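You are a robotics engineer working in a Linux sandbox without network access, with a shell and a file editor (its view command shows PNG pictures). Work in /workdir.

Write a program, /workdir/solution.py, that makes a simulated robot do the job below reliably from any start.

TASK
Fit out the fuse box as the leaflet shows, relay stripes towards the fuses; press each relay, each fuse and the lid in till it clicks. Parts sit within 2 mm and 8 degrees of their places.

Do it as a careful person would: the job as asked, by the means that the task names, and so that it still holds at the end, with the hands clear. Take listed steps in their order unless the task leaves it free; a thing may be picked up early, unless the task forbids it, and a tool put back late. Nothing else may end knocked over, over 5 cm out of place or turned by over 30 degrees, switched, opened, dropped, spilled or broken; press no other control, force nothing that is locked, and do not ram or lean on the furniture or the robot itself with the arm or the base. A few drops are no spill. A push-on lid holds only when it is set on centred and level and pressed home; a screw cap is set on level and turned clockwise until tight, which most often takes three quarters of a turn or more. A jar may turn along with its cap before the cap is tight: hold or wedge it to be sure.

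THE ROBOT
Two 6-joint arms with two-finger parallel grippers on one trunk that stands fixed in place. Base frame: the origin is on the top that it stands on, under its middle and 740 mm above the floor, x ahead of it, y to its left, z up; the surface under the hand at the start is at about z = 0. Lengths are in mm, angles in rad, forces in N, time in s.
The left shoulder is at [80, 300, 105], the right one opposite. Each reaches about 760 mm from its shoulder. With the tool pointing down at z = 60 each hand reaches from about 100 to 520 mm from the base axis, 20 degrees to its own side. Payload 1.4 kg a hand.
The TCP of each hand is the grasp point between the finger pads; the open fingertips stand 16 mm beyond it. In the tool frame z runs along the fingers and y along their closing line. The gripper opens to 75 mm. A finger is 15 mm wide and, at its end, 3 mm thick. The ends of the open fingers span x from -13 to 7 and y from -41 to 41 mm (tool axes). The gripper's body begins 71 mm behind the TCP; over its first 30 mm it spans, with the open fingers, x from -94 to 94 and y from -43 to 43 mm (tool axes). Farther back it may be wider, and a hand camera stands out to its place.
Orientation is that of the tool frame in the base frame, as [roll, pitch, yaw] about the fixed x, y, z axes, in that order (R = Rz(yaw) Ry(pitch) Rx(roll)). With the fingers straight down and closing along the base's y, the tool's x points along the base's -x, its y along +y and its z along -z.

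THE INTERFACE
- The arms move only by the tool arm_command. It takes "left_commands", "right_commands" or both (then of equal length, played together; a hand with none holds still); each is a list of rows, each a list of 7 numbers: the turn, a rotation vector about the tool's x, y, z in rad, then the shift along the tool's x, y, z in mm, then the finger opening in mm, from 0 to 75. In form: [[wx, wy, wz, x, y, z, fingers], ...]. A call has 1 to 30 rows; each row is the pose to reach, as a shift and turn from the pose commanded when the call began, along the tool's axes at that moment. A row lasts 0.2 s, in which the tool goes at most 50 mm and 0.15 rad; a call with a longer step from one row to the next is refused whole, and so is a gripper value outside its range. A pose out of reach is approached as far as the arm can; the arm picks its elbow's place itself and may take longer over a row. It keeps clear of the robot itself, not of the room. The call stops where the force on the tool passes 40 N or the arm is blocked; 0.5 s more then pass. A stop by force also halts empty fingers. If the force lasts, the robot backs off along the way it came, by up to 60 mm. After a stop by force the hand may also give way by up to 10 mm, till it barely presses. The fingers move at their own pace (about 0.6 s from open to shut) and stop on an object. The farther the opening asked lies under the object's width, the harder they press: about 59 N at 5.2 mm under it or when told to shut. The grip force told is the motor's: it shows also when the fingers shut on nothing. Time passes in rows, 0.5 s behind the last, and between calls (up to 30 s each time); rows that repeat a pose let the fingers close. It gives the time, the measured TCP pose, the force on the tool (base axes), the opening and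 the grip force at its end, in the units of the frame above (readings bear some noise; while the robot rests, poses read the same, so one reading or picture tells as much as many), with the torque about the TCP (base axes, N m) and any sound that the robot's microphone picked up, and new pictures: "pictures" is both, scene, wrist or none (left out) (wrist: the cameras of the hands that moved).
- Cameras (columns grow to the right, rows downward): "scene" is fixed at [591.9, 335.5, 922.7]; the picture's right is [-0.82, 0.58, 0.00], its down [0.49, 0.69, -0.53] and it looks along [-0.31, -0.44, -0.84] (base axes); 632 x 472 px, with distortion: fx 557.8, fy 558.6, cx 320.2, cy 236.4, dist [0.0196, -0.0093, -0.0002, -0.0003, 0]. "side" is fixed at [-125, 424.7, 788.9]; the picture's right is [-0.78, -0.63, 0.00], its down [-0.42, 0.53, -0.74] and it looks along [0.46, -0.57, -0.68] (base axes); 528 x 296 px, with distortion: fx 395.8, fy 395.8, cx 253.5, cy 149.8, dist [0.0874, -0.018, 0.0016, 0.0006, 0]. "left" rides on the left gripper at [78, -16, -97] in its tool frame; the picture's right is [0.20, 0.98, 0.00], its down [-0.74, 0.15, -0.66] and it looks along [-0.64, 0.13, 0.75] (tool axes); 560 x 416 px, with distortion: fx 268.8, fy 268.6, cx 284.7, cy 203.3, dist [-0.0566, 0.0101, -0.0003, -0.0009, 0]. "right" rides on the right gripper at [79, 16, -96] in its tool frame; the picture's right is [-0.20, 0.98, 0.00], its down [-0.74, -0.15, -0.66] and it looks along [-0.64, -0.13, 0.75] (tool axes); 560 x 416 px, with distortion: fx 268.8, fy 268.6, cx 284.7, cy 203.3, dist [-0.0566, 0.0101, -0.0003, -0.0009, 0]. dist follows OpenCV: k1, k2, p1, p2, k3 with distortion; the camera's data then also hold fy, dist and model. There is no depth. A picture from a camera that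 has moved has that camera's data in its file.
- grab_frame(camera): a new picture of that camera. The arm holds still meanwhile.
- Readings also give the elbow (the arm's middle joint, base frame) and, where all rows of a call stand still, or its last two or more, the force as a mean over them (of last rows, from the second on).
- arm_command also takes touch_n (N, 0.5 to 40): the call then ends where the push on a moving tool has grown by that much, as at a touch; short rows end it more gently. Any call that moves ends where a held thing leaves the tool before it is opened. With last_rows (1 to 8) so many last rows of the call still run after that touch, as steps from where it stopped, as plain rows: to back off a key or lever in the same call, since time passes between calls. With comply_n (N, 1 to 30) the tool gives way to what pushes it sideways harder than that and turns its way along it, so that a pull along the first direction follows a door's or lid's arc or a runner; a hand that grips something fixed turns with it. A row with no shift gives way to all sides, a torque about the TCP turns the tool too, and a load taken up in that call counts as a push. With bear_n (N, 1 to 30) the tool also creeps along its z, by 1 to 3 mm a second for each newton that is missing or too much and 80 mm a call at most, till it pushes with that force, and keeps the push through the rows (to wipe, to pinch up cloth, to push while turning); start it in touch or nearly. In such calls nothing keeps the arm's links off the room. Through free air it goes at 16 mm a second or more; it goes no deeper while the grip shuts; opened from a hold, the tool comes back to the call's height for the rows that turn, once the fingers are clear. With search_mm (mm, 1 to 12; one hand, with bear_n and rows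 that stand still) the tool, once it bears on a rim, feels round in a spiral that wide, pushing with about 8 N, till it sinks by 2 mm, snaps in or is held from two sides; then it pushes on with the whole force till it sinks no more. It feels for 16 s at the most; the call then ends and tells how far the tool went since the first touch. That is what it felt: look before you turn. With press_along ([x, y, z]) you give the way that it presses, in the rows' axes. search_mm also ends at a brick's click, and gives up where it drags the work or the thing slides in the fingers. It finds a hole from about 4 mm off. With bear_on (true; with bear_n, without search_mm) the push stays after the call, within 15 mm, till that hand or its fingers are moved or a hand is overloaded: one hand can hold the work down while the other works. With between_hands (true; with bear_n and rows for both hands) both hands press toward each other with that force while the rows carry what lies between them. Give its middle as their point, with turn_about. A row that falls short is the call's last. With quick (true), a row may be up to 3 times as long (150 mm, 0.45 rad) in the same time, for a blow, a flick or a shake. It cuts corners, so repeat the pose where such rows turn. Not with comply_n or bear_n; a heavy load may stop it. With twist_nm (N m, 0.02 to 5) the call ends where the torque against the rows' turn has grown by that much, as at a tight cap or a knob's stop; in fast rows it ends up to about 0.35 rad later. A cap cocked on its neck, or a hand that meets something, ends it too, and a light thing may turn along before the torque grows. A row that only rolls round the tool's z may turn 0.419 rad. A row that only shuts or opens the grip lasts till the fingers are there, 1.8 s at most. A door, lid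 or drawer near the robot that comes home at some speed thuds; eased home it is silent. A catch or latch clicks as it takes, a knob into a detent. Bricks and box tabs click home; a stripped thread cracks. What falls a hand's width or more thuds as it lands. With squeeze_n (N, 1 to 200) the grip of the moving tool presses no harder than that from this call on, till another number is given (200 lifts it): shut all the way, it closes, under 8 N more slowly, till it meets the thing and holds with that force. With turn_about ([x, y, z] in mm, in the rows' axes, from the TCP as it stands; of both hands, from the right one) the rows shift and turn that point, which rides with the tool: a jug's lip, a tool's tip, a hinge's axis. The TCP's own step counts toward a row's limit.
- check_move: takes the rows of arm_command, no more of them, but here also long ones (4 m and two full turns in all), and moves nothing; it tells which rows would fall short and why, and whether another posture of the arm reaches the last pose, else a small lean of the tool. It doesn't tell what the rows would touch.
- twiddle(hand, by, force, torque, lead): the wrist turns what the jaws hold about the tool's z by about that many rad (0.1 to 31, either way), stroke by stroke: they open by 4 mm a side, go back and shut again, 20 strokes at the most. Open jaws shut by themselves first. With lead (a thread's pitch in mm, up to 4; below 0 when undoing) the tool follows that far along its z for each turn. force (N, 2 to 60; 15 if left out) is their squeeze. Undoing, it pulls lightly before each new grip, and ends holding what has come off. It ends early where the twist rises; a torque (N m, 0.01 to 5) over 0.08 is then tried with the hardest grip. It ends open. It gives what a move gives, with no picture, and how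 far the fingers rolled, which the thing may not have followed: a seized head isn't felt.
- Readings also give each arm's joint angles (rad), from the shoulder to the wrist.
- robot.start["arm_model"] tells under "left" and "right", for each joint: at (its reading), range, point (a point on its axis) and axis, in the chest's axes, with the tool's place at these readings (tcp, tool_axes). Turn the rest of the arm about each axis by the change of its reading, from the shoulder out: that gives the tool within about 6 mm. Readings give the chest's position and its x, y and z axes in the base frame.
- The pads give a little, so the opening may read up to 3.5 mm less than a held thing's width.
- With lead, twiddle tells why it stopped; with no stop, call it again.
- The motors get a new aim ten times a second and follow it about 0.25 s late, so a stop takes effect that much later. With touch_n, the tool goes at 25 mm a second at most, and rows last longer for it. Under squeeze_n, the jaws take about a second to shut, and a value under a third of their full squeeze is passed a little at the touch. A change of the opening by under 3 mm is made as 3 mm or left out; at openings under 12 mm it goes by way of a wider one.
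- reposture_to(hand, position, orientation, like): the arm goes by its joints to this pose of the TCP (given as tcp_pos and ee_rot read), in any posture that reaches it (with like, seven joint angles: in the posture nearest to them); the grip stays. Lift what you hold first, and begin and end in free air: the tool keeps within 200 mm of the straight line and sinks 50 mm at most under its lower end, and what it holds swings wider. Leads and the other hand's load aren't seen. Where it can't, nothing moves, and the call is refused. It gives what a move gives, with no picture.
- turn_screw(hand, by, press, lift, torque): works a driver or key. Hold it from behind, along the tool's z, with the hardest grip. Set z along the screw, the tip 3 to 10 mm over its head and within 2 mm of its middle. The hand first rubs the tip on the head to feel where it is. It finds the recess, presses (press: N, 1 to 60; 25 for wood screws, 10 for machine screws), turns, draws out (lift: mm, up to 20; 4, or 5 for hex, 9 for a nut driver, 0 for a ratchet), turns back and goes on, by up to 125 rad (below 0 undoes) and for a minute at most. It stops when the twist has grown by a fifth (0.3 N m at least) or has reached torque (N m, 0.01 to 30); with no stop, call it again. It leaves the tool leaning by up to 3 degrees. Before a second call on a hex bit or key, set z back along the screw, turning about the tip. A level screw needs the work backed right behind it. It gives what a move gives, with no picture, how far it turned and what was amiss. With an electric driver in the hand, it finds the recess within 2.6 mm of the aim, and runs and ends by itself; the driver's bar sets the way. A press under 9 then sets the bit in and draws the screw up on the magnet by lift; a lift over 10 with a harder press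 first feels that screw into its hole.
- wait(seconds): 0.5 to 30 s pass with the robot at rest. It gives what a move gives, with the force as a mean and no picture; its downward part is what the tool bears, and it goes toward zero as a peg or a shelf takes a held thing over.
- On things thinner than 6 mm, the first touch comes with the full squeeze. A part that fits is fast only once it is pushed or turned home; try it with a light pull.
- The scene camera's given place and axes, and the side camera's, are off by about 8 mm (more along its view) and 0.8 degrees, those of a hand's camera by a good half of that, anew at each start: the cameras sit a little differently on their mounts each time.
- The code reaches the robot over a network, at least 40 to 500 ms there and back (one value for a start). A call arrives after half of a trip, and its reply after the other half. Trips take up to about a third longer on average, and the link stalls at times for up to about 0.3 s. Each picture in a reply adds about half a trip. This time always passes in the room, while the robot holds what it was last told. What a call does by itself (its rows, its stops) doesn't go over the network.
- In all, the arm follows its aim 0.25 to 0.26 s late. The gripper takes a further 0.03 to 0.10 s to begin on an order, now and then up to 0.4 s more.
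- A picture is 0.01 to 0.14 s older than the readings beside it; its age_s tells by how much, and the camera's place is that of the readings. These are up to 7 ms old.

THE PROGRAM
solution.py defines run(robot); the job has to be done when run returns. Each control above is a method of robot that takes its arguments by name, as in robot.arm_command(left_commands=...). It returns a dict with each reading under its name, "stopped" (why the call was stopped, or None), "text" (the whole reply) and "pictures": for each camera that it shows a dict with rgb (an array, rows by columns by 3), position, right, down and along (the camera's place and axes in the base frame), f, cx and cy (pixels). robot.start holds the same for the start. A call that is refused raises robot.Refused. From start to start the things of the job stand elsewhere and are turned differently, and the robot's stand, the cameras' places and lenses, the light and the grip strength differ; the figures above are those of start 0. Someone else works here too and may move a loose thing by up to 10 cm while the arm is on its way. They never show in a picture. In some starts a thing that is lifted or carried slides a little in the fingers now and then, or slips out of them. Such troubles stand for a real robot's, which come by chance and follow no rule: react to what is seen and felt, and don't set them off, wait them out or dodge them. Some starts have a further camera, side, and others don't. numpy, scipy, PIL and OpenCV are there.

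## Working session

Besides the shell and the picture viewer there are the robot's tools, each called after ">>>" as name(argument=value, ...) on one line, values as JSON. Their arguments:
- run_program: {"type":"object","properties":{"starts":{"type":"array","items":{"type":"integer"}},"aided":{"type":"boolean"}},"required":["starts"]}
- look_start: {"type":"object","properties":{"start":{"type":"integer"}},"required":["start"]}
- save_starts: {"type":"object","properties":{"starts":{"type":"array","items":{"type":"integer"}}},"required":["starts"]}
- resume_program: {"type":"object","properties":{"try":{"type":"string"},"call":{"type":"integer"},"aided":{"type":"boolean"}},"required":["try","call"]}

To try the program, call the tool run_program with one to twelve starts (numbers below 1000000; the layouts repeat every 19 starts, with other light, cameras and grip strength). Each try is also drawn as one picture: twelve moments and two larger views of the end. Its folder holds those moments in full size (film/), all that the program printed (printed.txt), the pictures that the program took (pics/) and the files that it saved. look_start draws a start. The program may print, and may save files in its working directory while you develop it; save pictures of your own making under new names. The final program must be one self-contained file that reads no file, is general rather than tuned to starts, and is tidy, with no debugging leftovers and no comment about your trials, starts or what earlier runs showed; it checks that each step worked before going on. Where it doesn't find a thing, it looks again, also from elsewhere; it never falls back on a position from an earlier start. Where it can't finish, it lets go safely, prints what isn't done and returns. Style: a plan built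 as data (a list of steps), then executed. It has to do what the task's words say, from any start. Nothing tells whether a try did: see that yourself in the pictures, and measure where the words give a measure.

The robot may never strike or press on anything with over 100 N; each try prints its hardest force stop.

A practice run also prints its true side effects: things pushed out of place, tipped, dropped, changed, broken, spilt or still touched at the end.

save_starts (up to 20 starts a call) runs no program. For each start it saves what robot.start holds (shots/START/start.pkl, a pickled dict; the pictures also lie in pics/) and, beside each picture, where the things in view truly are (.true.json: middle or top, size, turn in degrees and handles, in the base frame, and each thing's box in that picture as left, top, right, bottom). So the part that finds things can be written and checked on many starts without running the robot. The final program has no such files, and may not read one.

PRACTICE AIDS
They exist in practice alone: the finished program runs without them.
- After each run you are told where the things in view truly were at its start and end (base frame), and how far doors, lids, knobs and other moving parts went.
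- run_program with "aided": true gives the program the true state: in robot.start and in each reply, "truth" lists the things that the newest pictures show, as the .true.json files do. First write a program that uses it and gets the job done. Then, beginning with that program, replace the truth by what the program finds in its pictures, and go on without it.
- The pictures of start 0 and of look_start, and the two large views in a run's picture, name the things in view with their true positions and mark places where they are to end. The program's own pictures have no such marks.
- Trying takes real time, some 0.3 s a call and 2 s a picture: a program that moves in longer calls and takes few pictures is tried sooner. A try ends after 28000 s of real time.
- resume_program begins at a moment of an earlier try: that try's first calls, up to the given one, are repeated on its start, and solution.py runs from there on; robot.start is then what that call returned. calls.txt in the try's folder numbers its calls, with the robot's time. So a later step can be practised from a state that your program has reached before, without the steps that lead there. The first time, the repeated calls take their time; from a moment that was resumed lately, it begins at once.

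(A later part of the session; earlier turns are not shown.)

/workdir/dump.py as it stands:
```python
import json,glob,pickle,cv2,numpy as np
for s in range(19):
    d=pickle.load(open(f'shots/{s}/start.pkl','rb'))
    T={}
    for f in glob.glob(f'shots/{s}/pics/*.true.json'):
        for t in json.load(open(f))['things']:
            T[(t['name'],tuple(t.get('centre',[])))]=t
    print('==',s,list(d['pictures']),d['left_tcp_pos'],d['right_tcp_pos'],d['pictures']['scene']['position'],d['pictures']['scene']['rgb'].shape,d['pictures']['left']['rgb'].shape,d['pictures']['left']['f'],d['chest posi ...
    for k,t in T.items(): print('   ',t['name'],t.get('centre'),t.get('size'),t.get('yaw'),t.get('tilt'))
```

```bash
cd /workdir; python3 dump.py | tail -n +230; cat > mont.py <<'E'
import pickle,cv2,numpy as np,sys
def load(s): return pickle.load(open(f'shots/{s}/start.pkl','rb'))
ims=[load(s)['pictures']['scene']['rgb'] for s in range(19)]
for k in range(0,19,4):
    g=ims[k:k+4]
    while len(g)<4: g.append(np.zeros_like(g[0]))
    m=np.vstack([np.hstack(g[:2]),np.hstack(g[2:])])
    cv2.imwrite(f'v/scene{k}.png',cv2.resize(m[...,::-1],None,fx=1.4,fy=1.4,interpolation=cv2.INTER_CUBIC))
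E
python3 mont.py
```

```text
    green fuse [324.0, 167.0, 24.0] [9.0, 29.0, 34.0] 90.0 0
    red fuse [412.0, 384.0, 4.0] [9.0, 29.0, 34.0] -64.0 88
    grey relay [387.0, 222.0, 28.0] [28.0, 28.0, 37.0] 90.0 0
    white relay [387.0, 158.0, 28.0] [28.0, 28.0, 37.0] 90.0 0
    grey relay [500.0, 188.0, 14.0] [28.0, 28.0, 37.0] -172.0 90
    teal relay [288.0, 331.0, 14.0] [28.0, 28.0, 37.0] 154.0 90
    clear lid [351.0, -390.0, 40.0] [270.0, 120.0, 62.0] 13.0 0
    fuse and relay board [354.0, 190.0, 10.0] [190.0, 245.0, 20.0] -90.0 0
    lid board [346.0, -413.0, 5.0] [150.0, 290.0, 9.0] -74.0 0
== 14 ['scene', 'right', 'left', 'side'] [397.1, 296.3, 109.3] [397.4, -297.3, 117.9] [-67.9 308.8 893.1] (472, 632, 3) (416, 560, 3) 268.8 [0.1, -0.2, 105.0]
    fuse box [336.0, -155.0, 25.0] [300.0, 136.0, 50.0] 14.0 0
    red fuse [272.0, -13.0, 4.0] [9.0, 29.0, 34.0] -162.0 88
    yellow fuse [434.0, 282.0, 4.0] [9.0, 29.0, 34.0] -75.0 88
    green fuse [500.0, 158.0, 4.0] [9.0, 29.0, 34.0] 89.0 88
    blue fuse [158.0, 223.0, 4.0] [9.0, 29.0, 34.0] -116.0 88
    yellow fuse [587.0, 231.0, 4.0] [9.0, 29.0, 34.0] -125.0 88
    orange fuse [314.0, 160.0, 24.0] [9.0, 29.0, 34.0] 89.0 0
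    green fuse [314.0, 115.0, 24.0] [9.0, 29.0, 34.0] 89.0 0
    red fuse [315.0, 288.0, 4.0] [9.0, 29.0, 34.0] -171.0 88
    grey relay [377.0, 169.0, 28.0] [28.0, 28.0, 37.0] 89.0 0
    white relay [377.0, 105.0, 28.0] [28.0, 28.0, 37.0] 89.0 0
    grey relay [547.0, 126.0, 14.0] [28.0, 28.0, 37.0] -60.0 90
    teal relay [448.0, -8.0, 14.0] [28.0, 28.0, 37.0] -159.0 90
    clear lid [382.0, -424.0, 40.0] [270.0, 120.0, 62.0] 70.0 0
    lid board [312.0, -390.0, 5.0] [150.0, 290.0, 9.0] -98.0 0
    fuse and relay board [344.0, 138.0, 10.0] [190.0, 245.0, 20.0] -91.0 0
== 15 ['scene', 'right', 'left', 'side'] [398.0, 296.4, 113.5] [394.5, -296.8, 122.1] [-283.9  571.1  703.9] (472, 632, 3) (416, 560, 3) 268.8 [0.0, -0.1, 105.1]
    fuse box [281.0, -98.0, 25.0] [300.0, 136.0, 50.0] -6.0 0
    red fuse [550.0, 258.0, 4.0] [9.0, 29.0, 34.0] 85.0 88
    yellow fuse [98.0, 65.0, 4.0] [9.0, 29.0, 34.0] -78.0 88
    green fuse [126.0, 215.0, 4.0] [9.0, 29.0, 34.0] 121.0 88
    blue fuse [277.0, 357.0, 4.0] [9.0, 29.0, 34.0] 147.0 88
    yellow fuse [288.0, 17.0, 4.0] [9.0, 29.0, 34.0] 125.0 88
    orange fuse [324.0, 162.0, 24.0] [9.0, 29.0, 34.0] 90.0 0
    green fuse [324.0, 117.0, 24.0] [9.0, 29.0, 34.0] 90.0 0
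    red fuse [276.0, 302.0, 4.0] [9.0, 29.0, 34.0] 12.0 88
    grey relay [387.0, 172.0, 28.0] [28.0, 28.0, 37.0] 90.0 0
    white relay [387.0, 108.0, 28.0] [28.0, 28.0, 37.0] 90.0 0
    grey relay [498.0, 83.0, 14.0] [28.0, 28.0, 37.0] 101.0 90
    teal relay [417.0, 266.0, 14.0] [28.0, 28.0, 37.0] -18.0 90
    clear lid [334.0, -430.0, 40.0] [270.0, 120.0, 62.0] 65.0 0
    fuse and relay board [354.0, 140.0, 10.0] [190.0, 245.0, 20.0] -90.0 0
    lid board [377.0, -462.0, 5.0] [150.0, 290.0, 9.0] -91.0 0
== 16 ['scene', 'right', 'left', 'side'] [393.6, 296.9, 110.5] [398.3, -296.6, 117.9] [ -71.  -439.3  889.3] (472, 632, 3) (416, 560, 3) 268.8 [-0.1, -0.1, 105.1]
    fuse box [260.0, -40.0, 25.0] [300.0, 136.0, 50.0] -90.0 0
    red fuse [77.0, 61.0, 4.0] [9.0, 29.0, 34.0] -56.0 88
    yellow fuse [351.0, 395.0, 4.0] [9.0, 29.0, 34.0] 61.0 88
    green fuse [408.0, 17.0, 4.0] [9.0, 29.0, 34.0] -21.0 88
    blue fuse [138.0, 50.0, 4.0] [9.0, 29.0, 34.0] -106.0 88
    yellow fuse [460.0, 279.0, 4.0] [9.0, 29.0, 34.0] 50.0 88
    orange fuse [274.0, 262.0, 24.0] [9.0, 29.0, 34.0] 90.0 0
    green fuse [274.0, 217.0, 24.0] [9.0, 29.0, 34.0] 90.0 0
    red fuse [402.0, -97.0, 4.0] [9.0, 29.0, 34.0] -31.0 88
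    grey relay [337.0, 272.0, 28.0] [28.0, 28.0, 37.0] 90.0 0
    white relay [337.0, 208.0, 28.0] [28.0, 28.0, 37.0] 90.0 0
    grey relay [467.0, 229.0, 14.0] [28.0, 28.0, 37.0] -12.0 90
    teal relay [454.0, 331.0, 14.0] [28.0, 28.0, 37.0] -16.0 90
    clear lid [271.0, -337.0, 40.0] [270.0, 120.0, 62.0] -5.0 0
    fuse and relay board [304.0, 240.0, 10.0] [190.0, 245.0, 20.0] -90.0 0
    lid board [271.0, -337.0, 5.0] [150.0, 290.0, 9.0] -95.0 0
== 17 ['scene', 'right', 'left', 'side'] [397.3, 296.5, 105.1] [398.8, -296.3, 116.5] [-95.5 380.8 974.9] (472, 632, 3) (416, 560, 3) 268.8 [-0.1, 0.1, 105.0]
    fuse box [347.0, -121.0, 25.0] [300.0, 136.0, 50.0] -163.0 0
    red fuse [262.0, 76.0, 4.0] [9.0, 29.0, 34.0] 97.0 88
    yellow fuse [444.0, 46.0, 4.0] [9.0, 29.0, 34.0] 100.0 88
    green fuse [118.0, 28.0, 4.0] [9.0, 29.0, 34.0] 48.0 88
    blue fuse [554.0, 182.0, 4.0] [9.0, 29.0, 34.0] 135.0 88
    yellow fuse [426.0, 353.0, 4.0] [9.0, 29.0, 34.0] 15.0 88
    orange fuse [324.0, 213.0, 24.0] [9.0, 29.0, 34.0] 90.0 0
    green fuse [324.0, 168.0, 24.0] [9.0, 29.0, 34.0] 90.0 0
    red fuse [307.0, 20.0, 4.0] [9.0, 29.0, 34.0] -94.0 88
    grey relay [387.0, 222.0, 28.0] [28.0, 28.0, 37.0] 90.0 0
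    white relay [387.0, 158.0, 28.0] [28.0, 28.0, 37.0] 90.0 0
    grey relay [532.0, 264.0, 14.0] [28.0, 28.0, 37.0] 134.0 90
    teal relay [217.0, 124.0, 14.0] [28.0, 28.0, 37.0] 94.0 90
    clear lid [339.0, -408.0, 40.0] [270.0, 120.0, 62.0] -95.0 0
    lid board [345.0, -362.0, 5.0] [150.0, 290.0, 9.0] -95.0 0
    fuse and relay board [355.0, 190.0, 10.0] [190.0, 245.0, 20.0] -90.0 0
== 18 ['scene', 'right', 'left', 'side'] [397.9, 296.5, 110.0] [397.7, -296.6, 118.1] [-345.7  937.4 1421.6] (472, 632, 3) (416, 560, 3) 268.8 [0.2, -0.1, 105.2]
    fuse box [270.0, -60.0, 25.0] [300.0, 136.0, 50.0] -40.0 0
    red fuse [188.0, 407.0, 4.0] [9.0, 29.0, 34.0] -156.0 88
    yellow fuse [585.0, 248.0, 4.0] [9.0, 29.0, 34.0] 152.0 88
    green fuse [463.0, 39.0, 4.0] [9.0, 29.0, 34.0] 66.0 88
    blue fuse [261.0, 391.0, 4.0] [9.0, 29.0, 34.0] -135.0 88
    yellow fuse [412.0, 364.0, 4.0] [9.0, 29.0, 34.0] -53.0 88
    orange fuse [324.0, 262.0, 24.0] [9.0, 29.0, 34.0] 90.0 0
    green fuse [324.0, 217.0, 24.0] [9.0, 29.0, 34.0] 90.0 0
    red fuse [480.0, 106.0, 4.0] [9.0, 29.0, 34.0] -81.0 88
    grey relay [387.0, 272.0, 28.0] [28.0, 28.0, 37.0] 90.0 0
    white relay [387.0, 208.0, 28.0] [28.0, 28.0, 37.0] 90.0 0
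    grey relay [394.0, 119.0, 14.0] [28.0, 28.0, 37.0] 173.0 90
    teal relay [497.0, 322.0, 14.0] [28.0, 28.0, 37.0] 84.0 90
    clear lid [311.0, -355.0, 40.0] [270.0, 120.0, 62.0] 155.0 0
    lid board [355.0, -308.0, 5.0] [150.0, 290.0, 9.0] -88.0 0
    fuse and relay board [354.0, 240.0, 10.0] [190.0, 245.0, 20.0] -90.0 0
```

View /workdir/v/scene0.png

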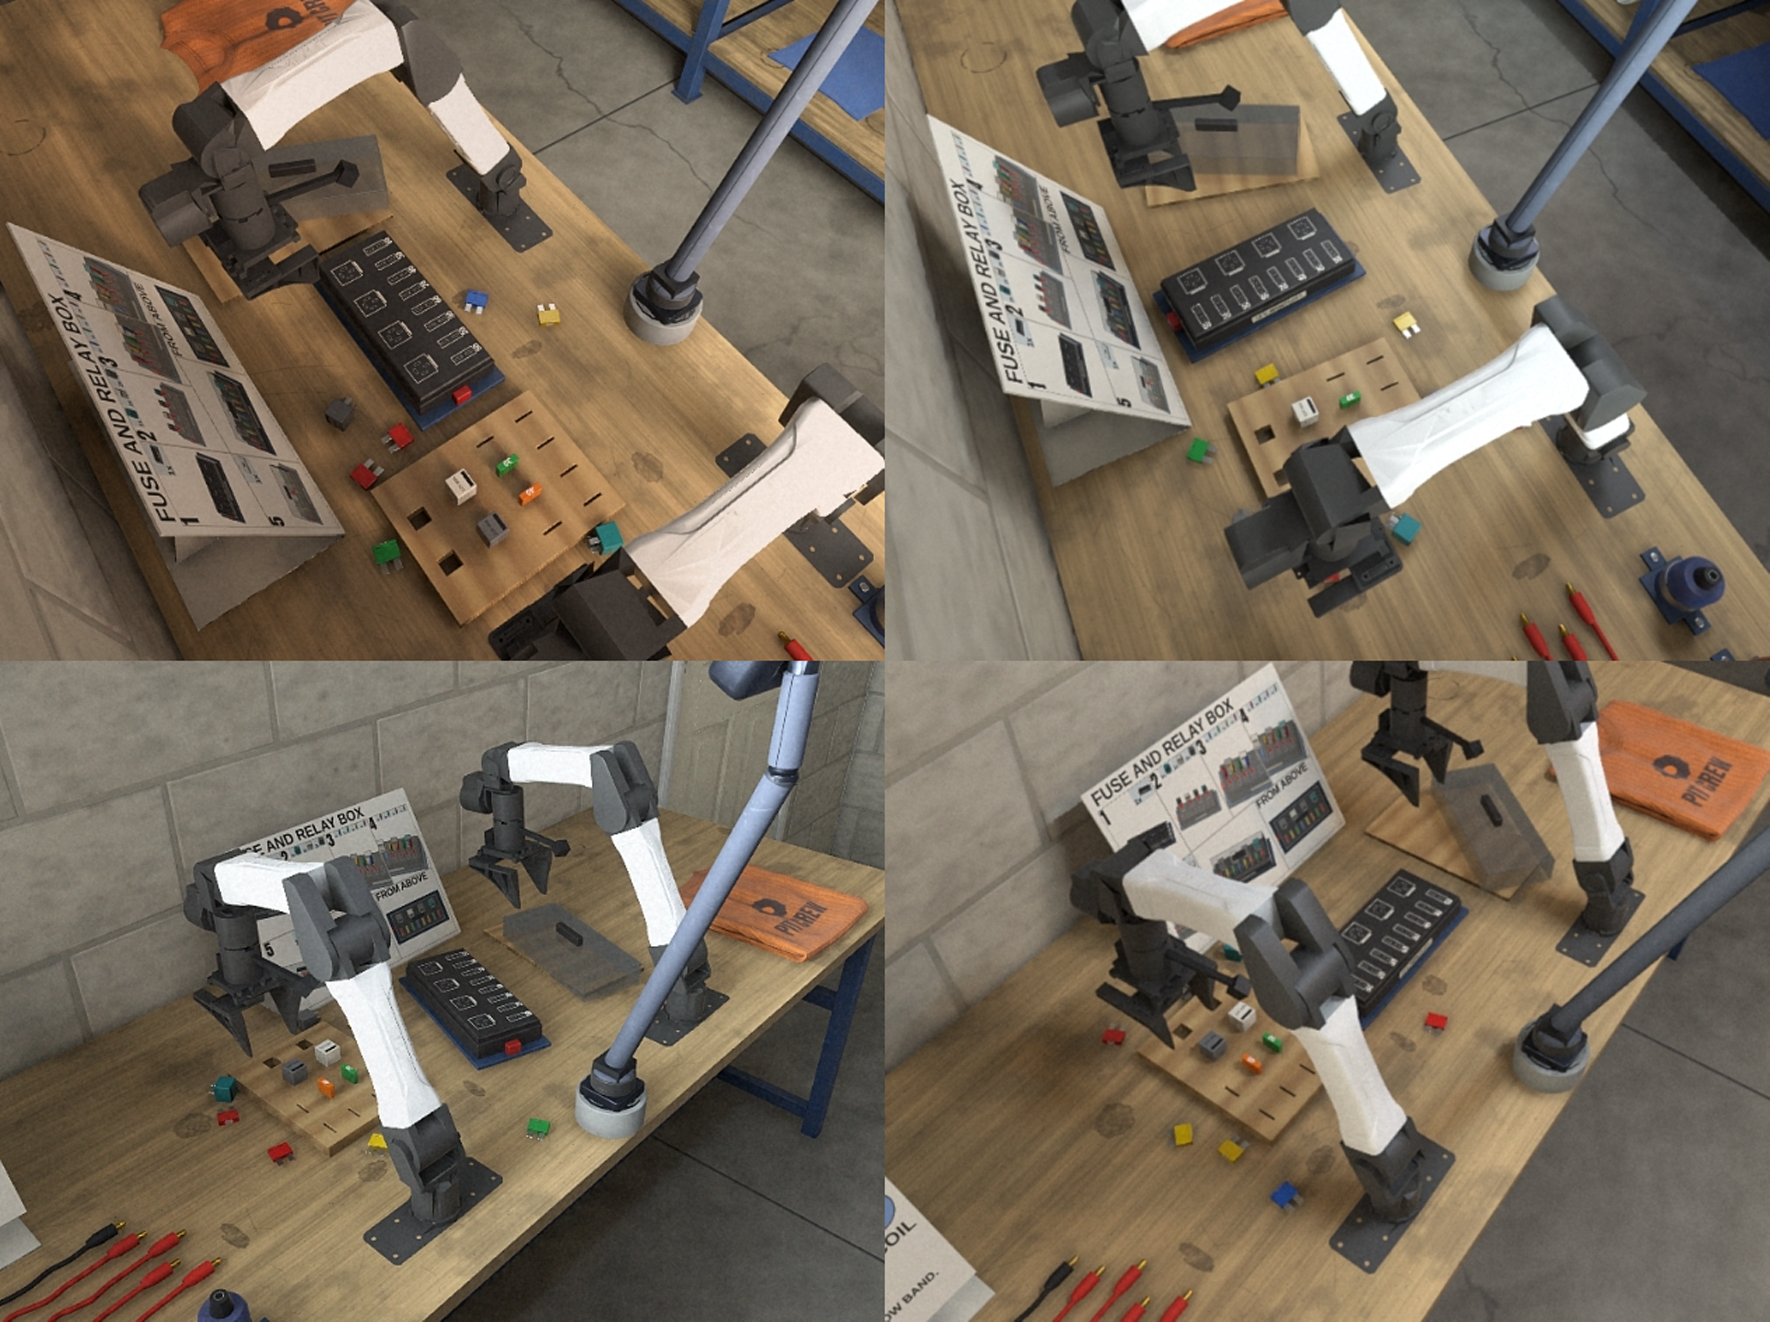

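View /workdir/v/scene4.png

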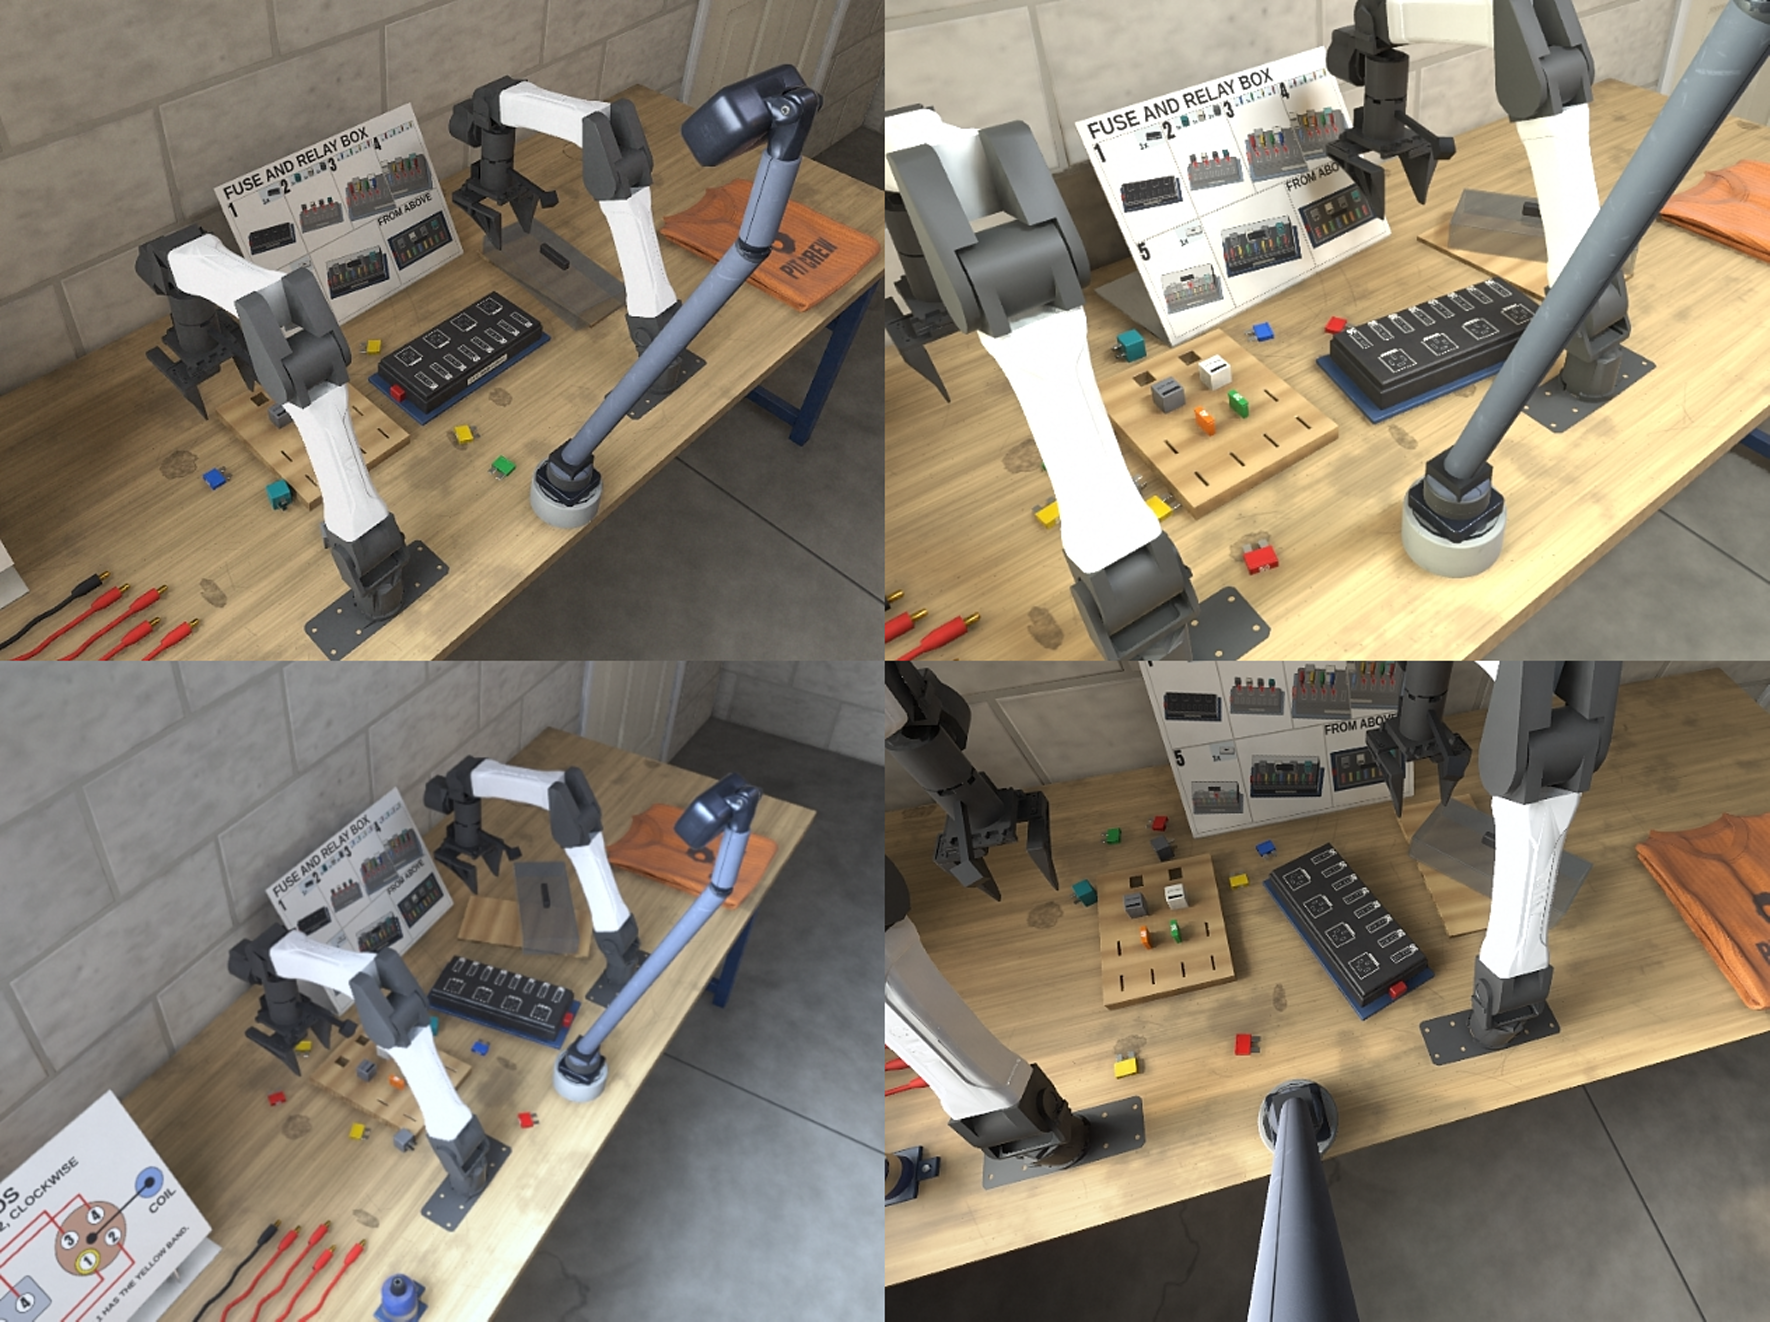

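View /workdir/v/scene8.png

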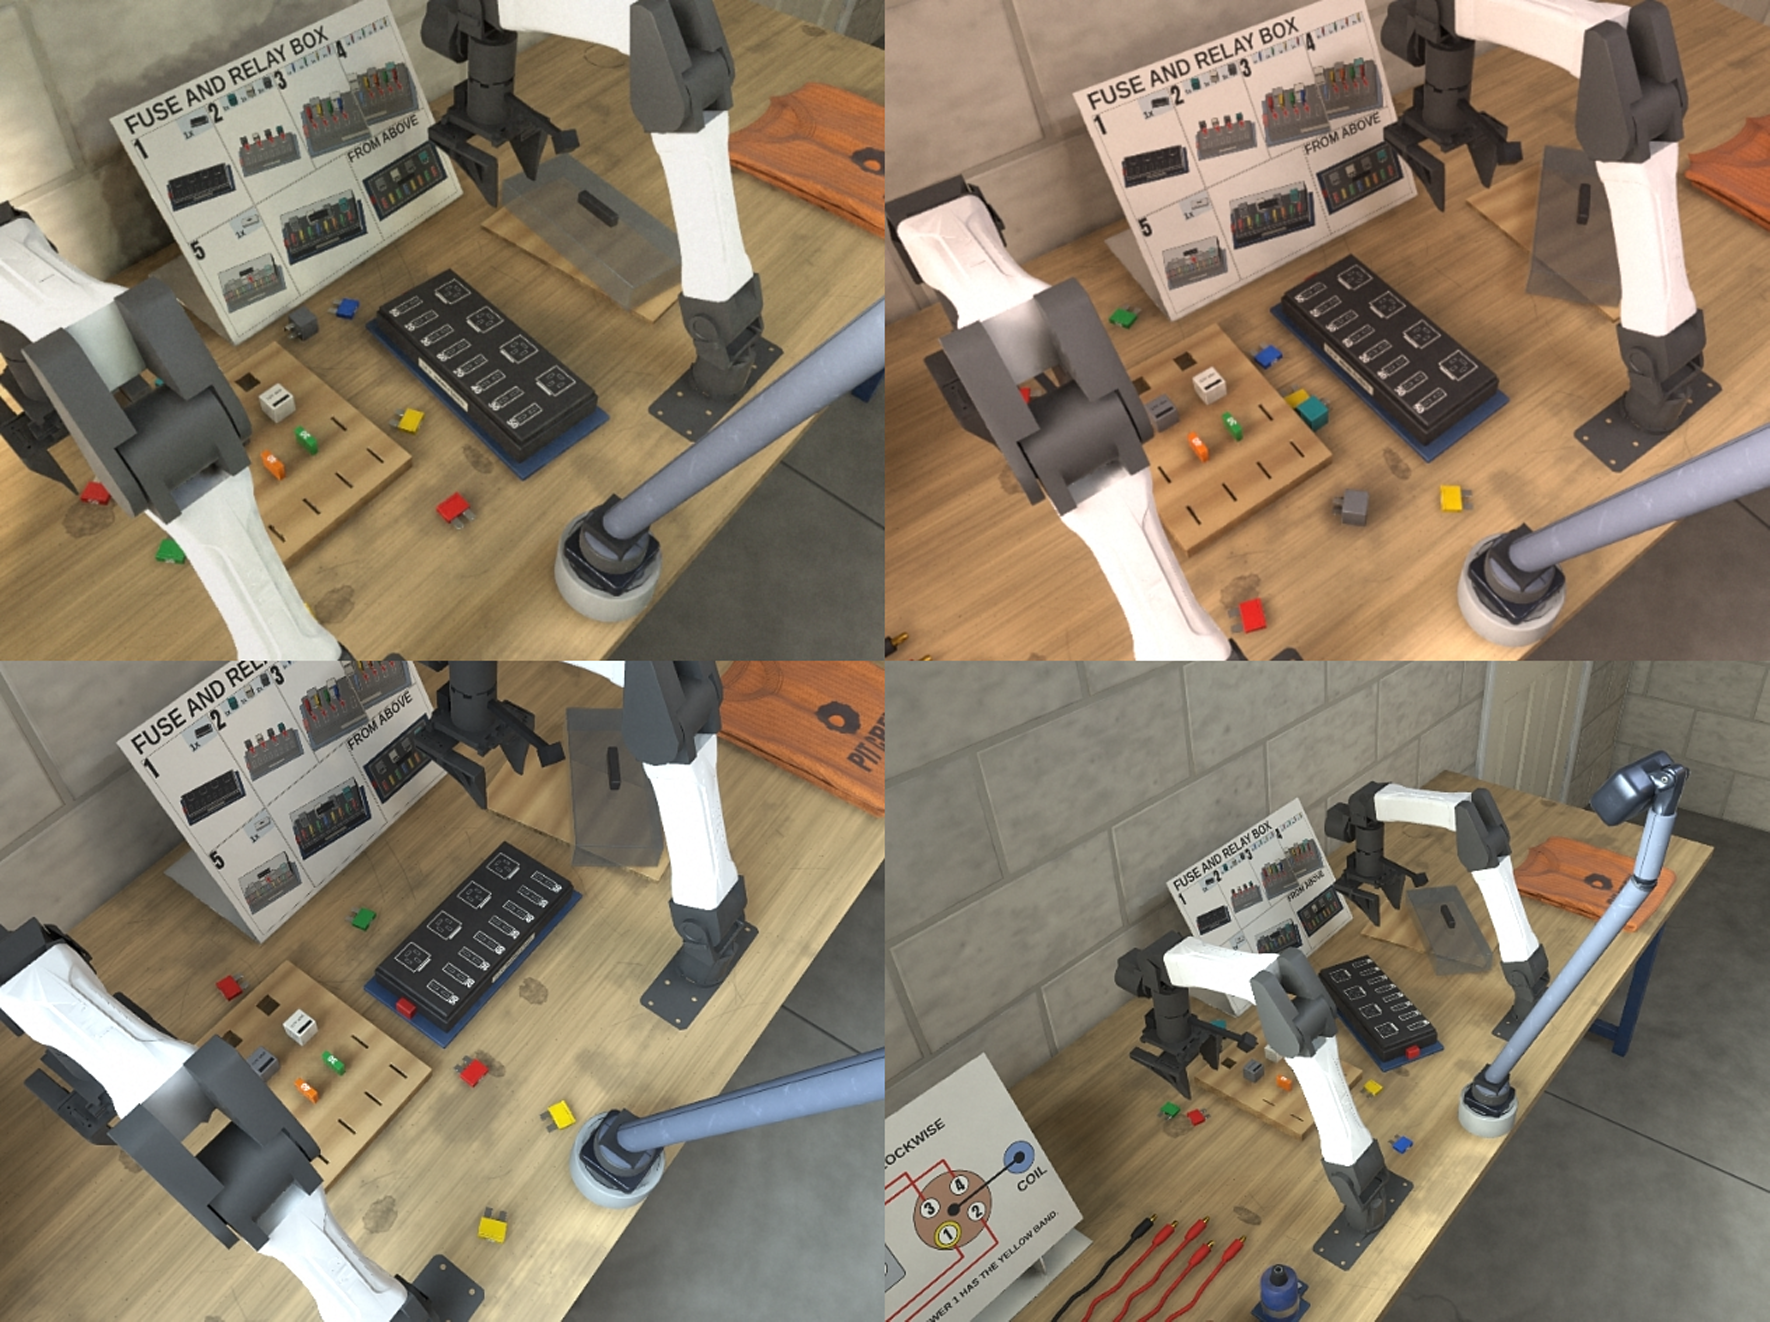

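View /workdir/v/scene12.png

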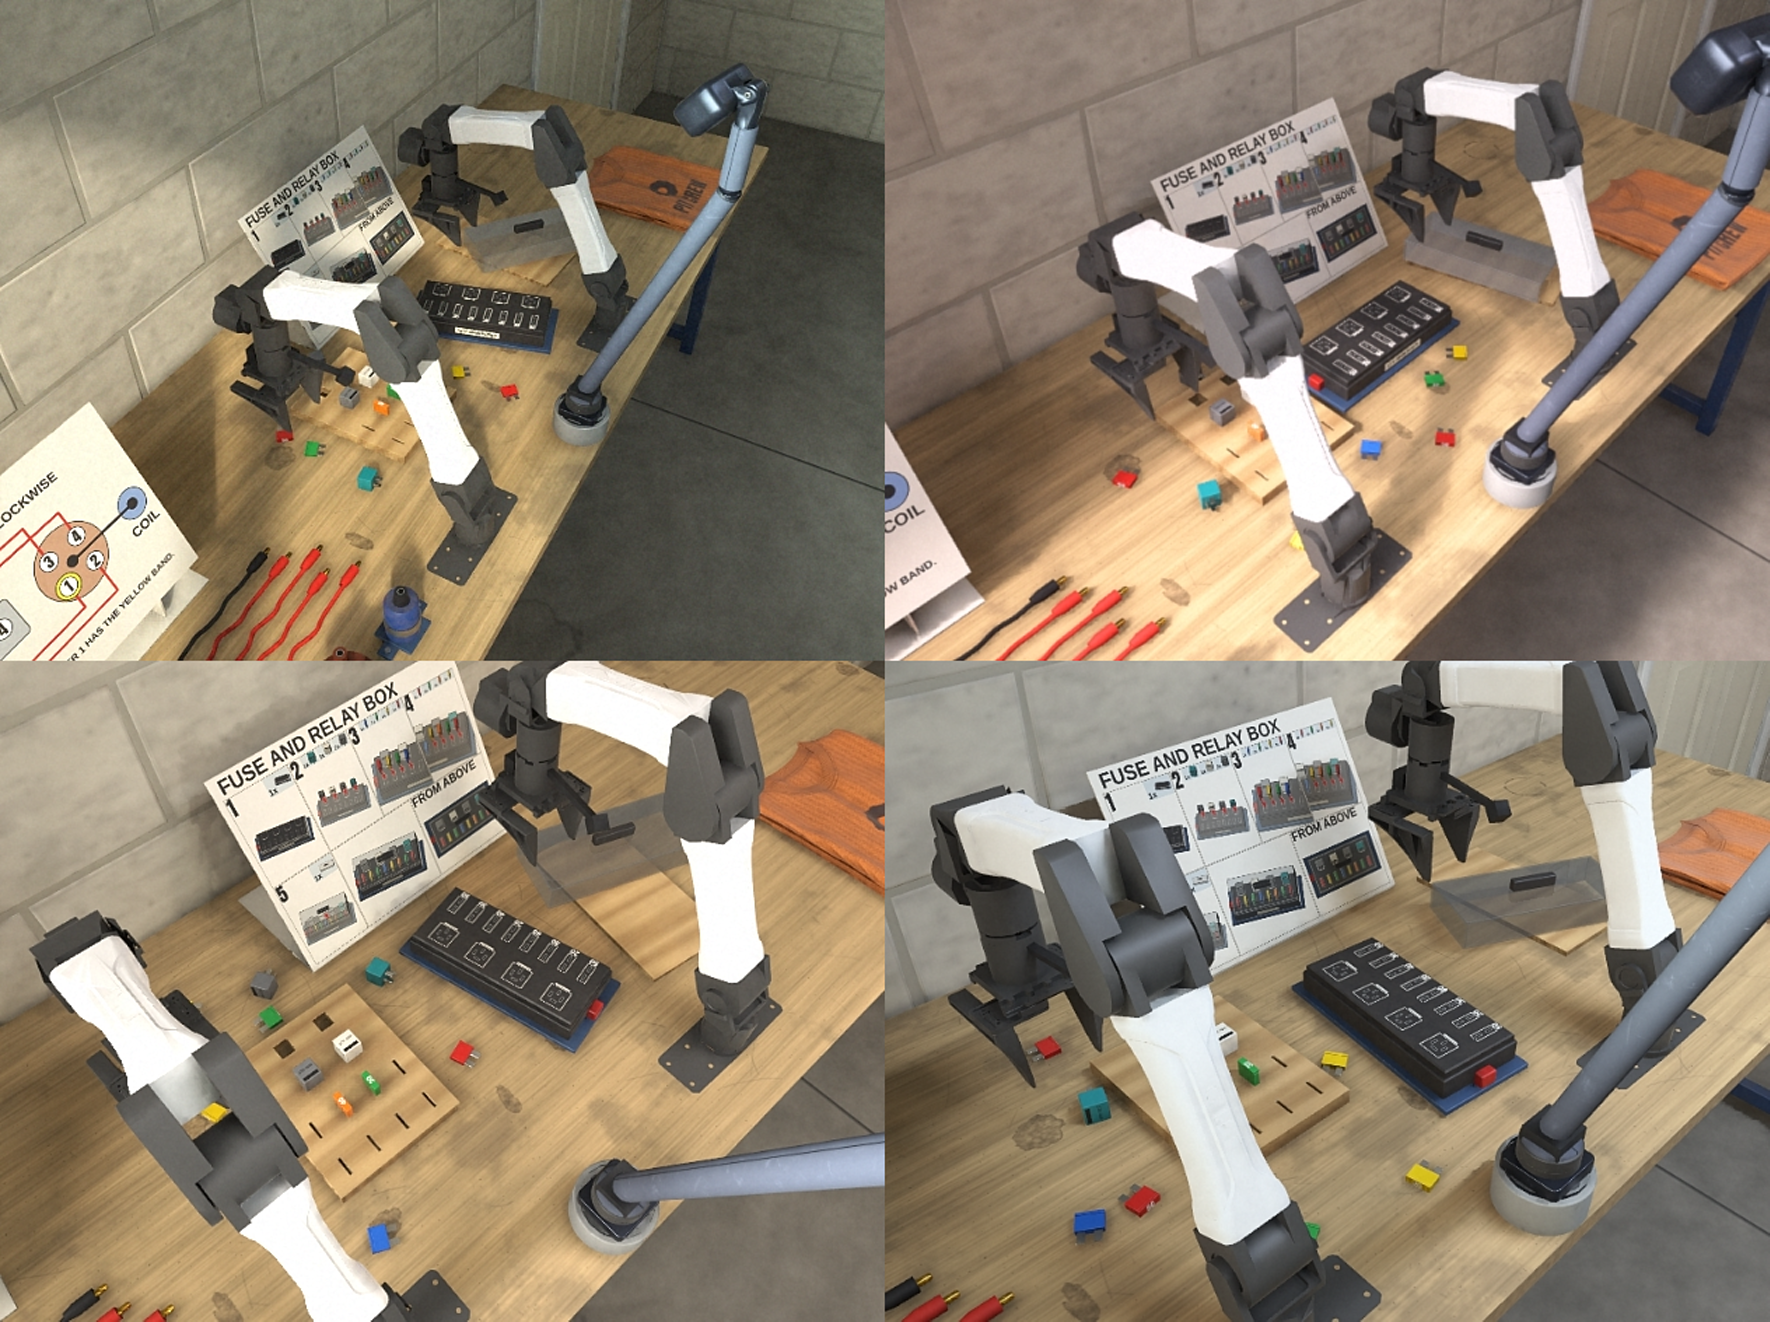

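>>> look_start(start=7)

```text
time: 0.0
left_tcp_pos: [397.3, 296.8, 108.0]
left_ee_rot: [-3.138, -0.023, -3.14]
left_wrist_force: [-0.5, 0.6, -0.2]
left_moment: [0.01, 0.0, -0.06]
left_opening: 75.0
left_finger_force: 0.0
left_joint angles: [0.007, 0.449, 0.0, 1.347, 1.368, 1.566, 0.009]
left_elbow: [194.1, 299.0, 343.0]
right_tcp_pos: [398.6, -296.7, 116.8]
right_ee_rot: [3.138, -0.033, 3.136]
right_wrist_force: [-0.3, 0.3, 0.8]
right_moment: [-0.02, -0.05, 0.0]
right_opening: 75.0
right_finger_force: 0.0
right_joint angles: [0.007, 0.466, 0.0, 1.288, 1.421, 1.567, 0.01]
right_elbow: [198.1, -299.0, 341.1]
chest position: [0.1, 0.1, 105.2]
chest axes: [[1.0, 0.0, 0.0], [0.0, 1.0, 0.0], [0.0, 0.0, 1.0]]
head pan, tilt: [-0.25, 1.126]
pictures: runs/002_start7/pics/000_scene.png, runs/002_start7/pics/000_right.png, runs/002_start7/pics/000_left.png, runs/002_start7/pics/000_side.png
```

```bash
cd /workdir; cat > solution.py <<'E'
import numpy as np, os, sys, time, pickle
from scipy.spatial.transform import Rotation as Rot
def R_of(rpy): return Rot.from_euler('xyz',rpy).as_matrix()
DOWN=np.diag([-1.,1,-1])
def ori(yaw,pitch):
    return Rot.from_euler('z',yaw,degrees=True).as_matrix()@Rot.from_euler('y',-pitch,degrees=True).as_matrix()@DOWN
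def run(robot):
    print(os.getcwd(), os.listdir('.'), os.path.exists('/workdir/dump.py'), os.cpu_count(), sys.version)
    print([a for a in dir(robot) if not a.startswith('_')])
    def go(h,p,R,pic=True):
        try:
            r=robot.reposture_to(hand=h,position=list(map(float,p)),orientation=Rot.from_matrix(R).as_euler('xyz').tolist())
            print('GO',h,p,Rot.from_matrix(R).as_euler('xyz').round(3)); print(r['text'])
        except robot.Refused as e:
            print('refused',p,e); return
        if pic:
            r=robot.grab_frame(camera=h); print(r['text'])
    go('right',[400,-250,250],ori(0,0))
    go('right',[430,-170,290],ori(0,15))
    go('right',[470,-120,230],ori(0,10))
    go('right',[470,-260,230],ori(0,10))
    go('right',[340,-190,200],ori(0,-25))
    go('right',[350,-130,110],ori(0,-25))
    go('right',[350,-250,110],ori(0,-25))
    go('right',[340,-440,200],ori(0,-25))
    go('left',[380,130,200],ori(0,-25))
    go('left',[370,100,90],ori(0,-15))
    go('left',[380,224,50],ori(0,-15))
    go('left',[380,224,120],ori(0,-15),False)
    go('left',[300,202,70],ori(0,-15))
    r=robot.arm_command(left_commands=[[0,0,0,0,0,-20,40],[0,0,0,0,0,-40,29],[0,0,0,0,0,-40,29]],pictures='wrist'); print(r['text'])
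    r=robot.arm_command(left_commands=[[0,0,0,0,0,0,0]],pictures='wrist'); print(r['text'])
    r=robot.check_move(left_commands=[[0,0,0,-100,0,0,0],[0,0,0,-300,0,0,0]]); print(r)
E
```

```text
(no output)
```

>>> run_program(starts=[0])

```text
start 0: the program ran to its end; ended at 12 s after 18 calls; force stops 0; side effects: none; picture: runs/003_start0/film.png
truly, at the start (base frame, mm): fuse box middle [310.0, -190.0, 25.0], turned -90.0 degrees; red fuse middle [410.0, -51.0, 4.0], turned 2.0 degrees; yellow fuse middle [129.0, -90.0, 4.0], turned -120.0 degrees; green fuse middle [501.0, 72.0, 4.0], turned 76.0 degrees; blue fuse middle [202.0, -164.0, 4.0], turned 39.0 degrees; yellow fuse middle [358.0, 224.0, 4.0], turned -18.0 degrees; orange fuse middle [324.0, 112.0, 24.0], turned 90.0 degrees; green fuse middle [324.0, 67.0, 24.0], turned 90.0 degrees; red fuse middle [466.0, -32.0, 4.0], turned -165.0 degrees; grey relay middle [387.0, 122.0, 28.0], turned 90.0 degrees; white relay middle [387.0, 58.0, 28.0], turned 90.0 degrees; grey relay middle [449.0, -119.0, 14.0], turned -157.0 degrees; teal relay middle [282.0, 202.0, 14.0], turned 19.0 degrees; clear lid middle [309.0, -490.0, 40.0], turned 156.0 degrees; lid board middle [356.0, -443.0, 5.0], turned -90.0 degrees; black plug middle [327.0, 467.0, 8.0], turned 0.0 degrees
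truly, at the end (base frame, mm): fuse box middle [310.0, -190.0, 25.0], turned -90.0 degrees; red fuse middle [410.0, -51.0, 4.0], turned 2.0 degrees; yellow fuse middle [129.0, -90.0, 4.0], turned -120.0 degrees; green fuse middle [501.0, 72.0, 4.0], turned 76.0 degrees; blue fuse middle [202.0, -164.0, 4.0], turned 39.0 degrees; yellow fuse middle [358.0, 224.0, 4.0], turned -18.0 degrees; orange fuse middle [324.0, 112.0, 24.0], turned 90.0 degrees; green fuse middle [324.0, 67.0, 24.0], turned 90.0 degrees; red fuse middle [466.0, -32.0, 4.0], turned -165.0 degrees; grey relay middle [387.0, 122.0, 28.0], turned 90.0 degrees; white relay middle [387.0, 58.0, 28.0], turned 90.0 degrees; grey relay middle [449.0, -119.0, 14.0], turned -157.0 degrees; teal relay middle [282.0, 202.0, 14.0], turned 19.0 degrees; clear lid middle [309.0, -490.0, 40.0], turned 156.0 degrees; fuse and relay board middle [355.0, 90.0, 10.0], turned -90.0 degrees; lid board middle [356.0, -443.0, 5.0], turned -90.0 degrees
0.04]
left_opening: 75.0
left_finger_force: 0.0
left_joint angles: [0.293, 0.368, 0.0, 1.686, 1.34, 1.499, 0.279]
left_elbow: [170.1, 267.0, 351.0]
right_tcp_pos: [397.7, -296.4, 118.0]
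right_ee_rot: [3.138, -0.037, 3.14]
right_wrist_force: [1.2, 0.2, 0.0]
right_moment: [-0.02, -0.01, 0.0]
right_opening: 75.0
right_finger_force: 0.0
right_joint angles: [0.007, 0.466, 0.0, 1.283, 1.429, 1.567, 0.01]
right_elbow: [199.1, -299.1, 341.0]
chest position: [0.1, -0.0, 104.9]
chest axes: [[1.0, 0.0, 0.0], [0.0, 1.0, 0.0], [0.0, 0.0, 1.0]]
taken
time: 9.5
left_tcp_pos: [309.0, 202.1, 108.6]
left_ee_rot: [3.14, -0.262, -3.141]
left_wrist_force: [-1.9, 0.5, 0.8]
left_moment: [0.03, -0.01, 0.02]
left_opening: 29.3
left_finger_force: 0.1
left_joint angles: [0.284, 0.372, 0.0, 1.525, 1.497, 1.499, 0.276]
left_elbow: [171.0, 266.9, 351.0]
right_tcp_pos: [397.7, -296.5, 117.9]
right_ee_rot: [3.138, -0.037, 3.14]
right_wrist_force: [0.7, -0.1, 0.1]
right_moment: [-0.04, 0.01, -0.03]
right_opening: 75.0
right_finger_force: 0.1
right_joint angles: [0.007, 0.466, 0.0, 1.283, 1.429, 1.567, 0.01]
right_elbow: [199.1, -299.1, 341.0]
left joints allow a turn about the tool's z of: [2.443, -1.745]
chest position: [0.1, -0.0, 104.9]
chest axes: [[1.0, 0.0, 0.0], [0.0, 1.0, 0.0], [0.0, 0.0, 1.0]]
time: 11.0
left_tcp_pos: [309.0, 202.1, 108.6]
left_ee_rot: [3.14, -0.262, -3.141]
left_wrist_force: [-1.0, 0.5, 0.1]
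left_mean force: [-0.05, -0.27, -0.27]
left_moment: [-0.03, 0.02, -0.01]
left_opening: 0.0
left_finger_force: 43.2
left_joint angles: [0.284, 0.37, 0.0, 1.525, 1.497, 1.499, 0.276]
left_elbow: [171.0, 266.9, 351.0]
right_tcp_pos: [397.7, -296.5, 117.9]
right_ee_rot: [3.138, -0.037, 3.14]
right_wrist_force: [0.1, -0.1, 0.4]
right_mean force: [0.2, -0.14, -0.11]
right_moment: [-0.03, 0.0, 0.0]
right_opening: 75.0
right_finger_force: 0.2
right_joint angles: [0.007, 0.466, 0.0, 1.283, 1.429, 1.567, 0.01]
right_elbow: [199.1, -299.1, 341.0]
left joints allow a turn about the tool's z of: [2.443, -1.745]
chest position: [0.1, -0.0, 104.9]
chest axes: [[1.0, 0.0, 0.0], [0.0, 1.0, 0.0], [0.0, 0.0, 1.0]]
{'stopped': None, 'text': 'left hand would fall short: row 1, 2 (row 1: joint 4 at its end (1 is at the shoulder); short by 51.0 mm and 0.0 rad; no clear posture reaches the last pose from here)', 'left hand would fall short': 'row 1, 2 (row 1: joint 4 at its end (1 is at the shoulder); short by 51.0 mm and 0.0 rad; no clear posture reaches the last pose from here)', 'pictures': {}}
```

```bash
cd /workdir; ls runs/003_start0 runs/003_start0/*/; grep -v -E "^(chest|left_(w|m|o|f|e)|right_(w|m|o|f|el))" runs/003_start0/printed.txt | head -150; cat runs/003_start0/calls.txt | cut -c1-200
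```

```text
runs/003_start0:
calls.txt
film
film.png
pics
printed.txt
solution.py

runs/003_start0/film/:
00_0s.png
01_0s.png
02_5s.png
03_5s.png
04_5s.png
05_5s.png
06_11s.png
07_11s.png
08_11s.png
09_11s.png
10_12s.png
11_12s.png

runs/003_start0/pics/:
000_left.json
000_left.png
000_right.json
000_right.png
000_scene.json
000_scene.png
000_side.json
000_side.png
013_left.json
013_left.png
016_left.json
016_left.png
017_left.json
017_left.png
018_left.json
018_left.png
/workdir/runs/003_start0 ['.link', 'solution.py', 'printed.txt', 'pics'] True 2 3.13.15 (main, Aug  5 2026, 12:25:43) [GCC 15.3.0]
['Refused', 'start']
refused [400, -250, 250] it found no way there; nothing moved
refused [430, -170, 290] it found no way there; nothing moved
refused [470, -120, 230] it found no way there; nothing moved
refused [470, -260, 230] it found no way there; nothing moved
refused [340, -190, 200] it found no way there; nothing moved
refused [350, -130, 110] it found no way there; nothing moved
refused [350, -250, 110] it found no way there; nothing moved
refused [340, -440, 200] it found no way there; nothing moved
refused [380, 130, 200] it found no way there; nothing moved
refused [370, 100, 90] it found no way there; nothing moved
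GO left [380, 224, 50] [ 3.142 -0.262  3.142]
time: 5.2
left_tcp_pos: [379.2, 224.6, 48.4]
left_joint angles: [0.187, 0.667, 0.0, 1.318, 1.419, 1.527, 0.175]
right_tcp_pos: [397.7, -297.0, 118.0]
right_ee_rot: [3.138, -0.037, 3.138]
right_joint angles: [0.005, 0.466, 0.0, 1.283, 1.429, 1.567, 0.009]
taken
refused [380, 224, 120] it found no way there; nothing moved
GO left [300, 202, 70] [ 3.142 -0.262  3.142]
time: 7.4
left_tcp_pos: [300.6, 202.3, 69.6]
left_joint angles: [0.293, 0.368, 0.0, 1.686, 1.34, 1.499, 0.279]
right_tcp_pos: [397.7, -296.4, 118.0]
right_ee_rot: [3.138, -0.037, 3.14]
right_joint angles: [0.007, 0.466, 0.0, 1.283, 1.429, 1.567, 0.01]
taken
time: 9.5
left_tcp_pos: [309.0, 202.1, 108.6]
left_joint angles: [0.284, 0.372, 0.0, 1.525, 1.497, 1.499, 0.276]
right_tcp_pos: [397.7, -296.5, 117.9]
right_ee_rot: [3.138, -0.037, 3.14]
right_joint angles: [0.007, 0.466, 0.0, 1.283, 1.429, 1.567, 0.01]
left joints allow a turn about the tool's z of: [2.443, -1.745]
time: 11.0
left_tcp_pos: [309.0, 202.1, 108.6]
left_joint angles: [0.284, 0.37, 0.0, 1.525, 1.497, 1.499, 0.276]
right_tcp_pos: [397.7, -296.5, 117.9]
right_ee_rot: [3.138, -0.037, 3.14]
right_joint angles: [0.007, 0.466, 0.0, 1.283, 1.429, 1.567, 0.01]
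left joints allow a turn about the tool's z of: [2.443, -1.745]
{'stopped': None, 'text': 'left hand would fall short: row 1, 2 (row 1: joint 4 at its end (1 is at the shoulder); short by 51.0 mm and 0.0 rad; no clear posture reaches the last pose from here)', 'left hand would fall short': 'row 1, 2 (row 1: joint 4 at its end (1 is at the shoulder); short by 51.0 mm and 0.0 rad; no clear posture reaches the last pose from here)', 'pictures': {}}
1 5.2 s reposture_to
2 5.5 s grab_frame
3 7.4 s reposture_to
4 7.9 s grab_frame
5 9.5 s arm_command
6 11.0 s arm_command
7 11.6 s check_move
```

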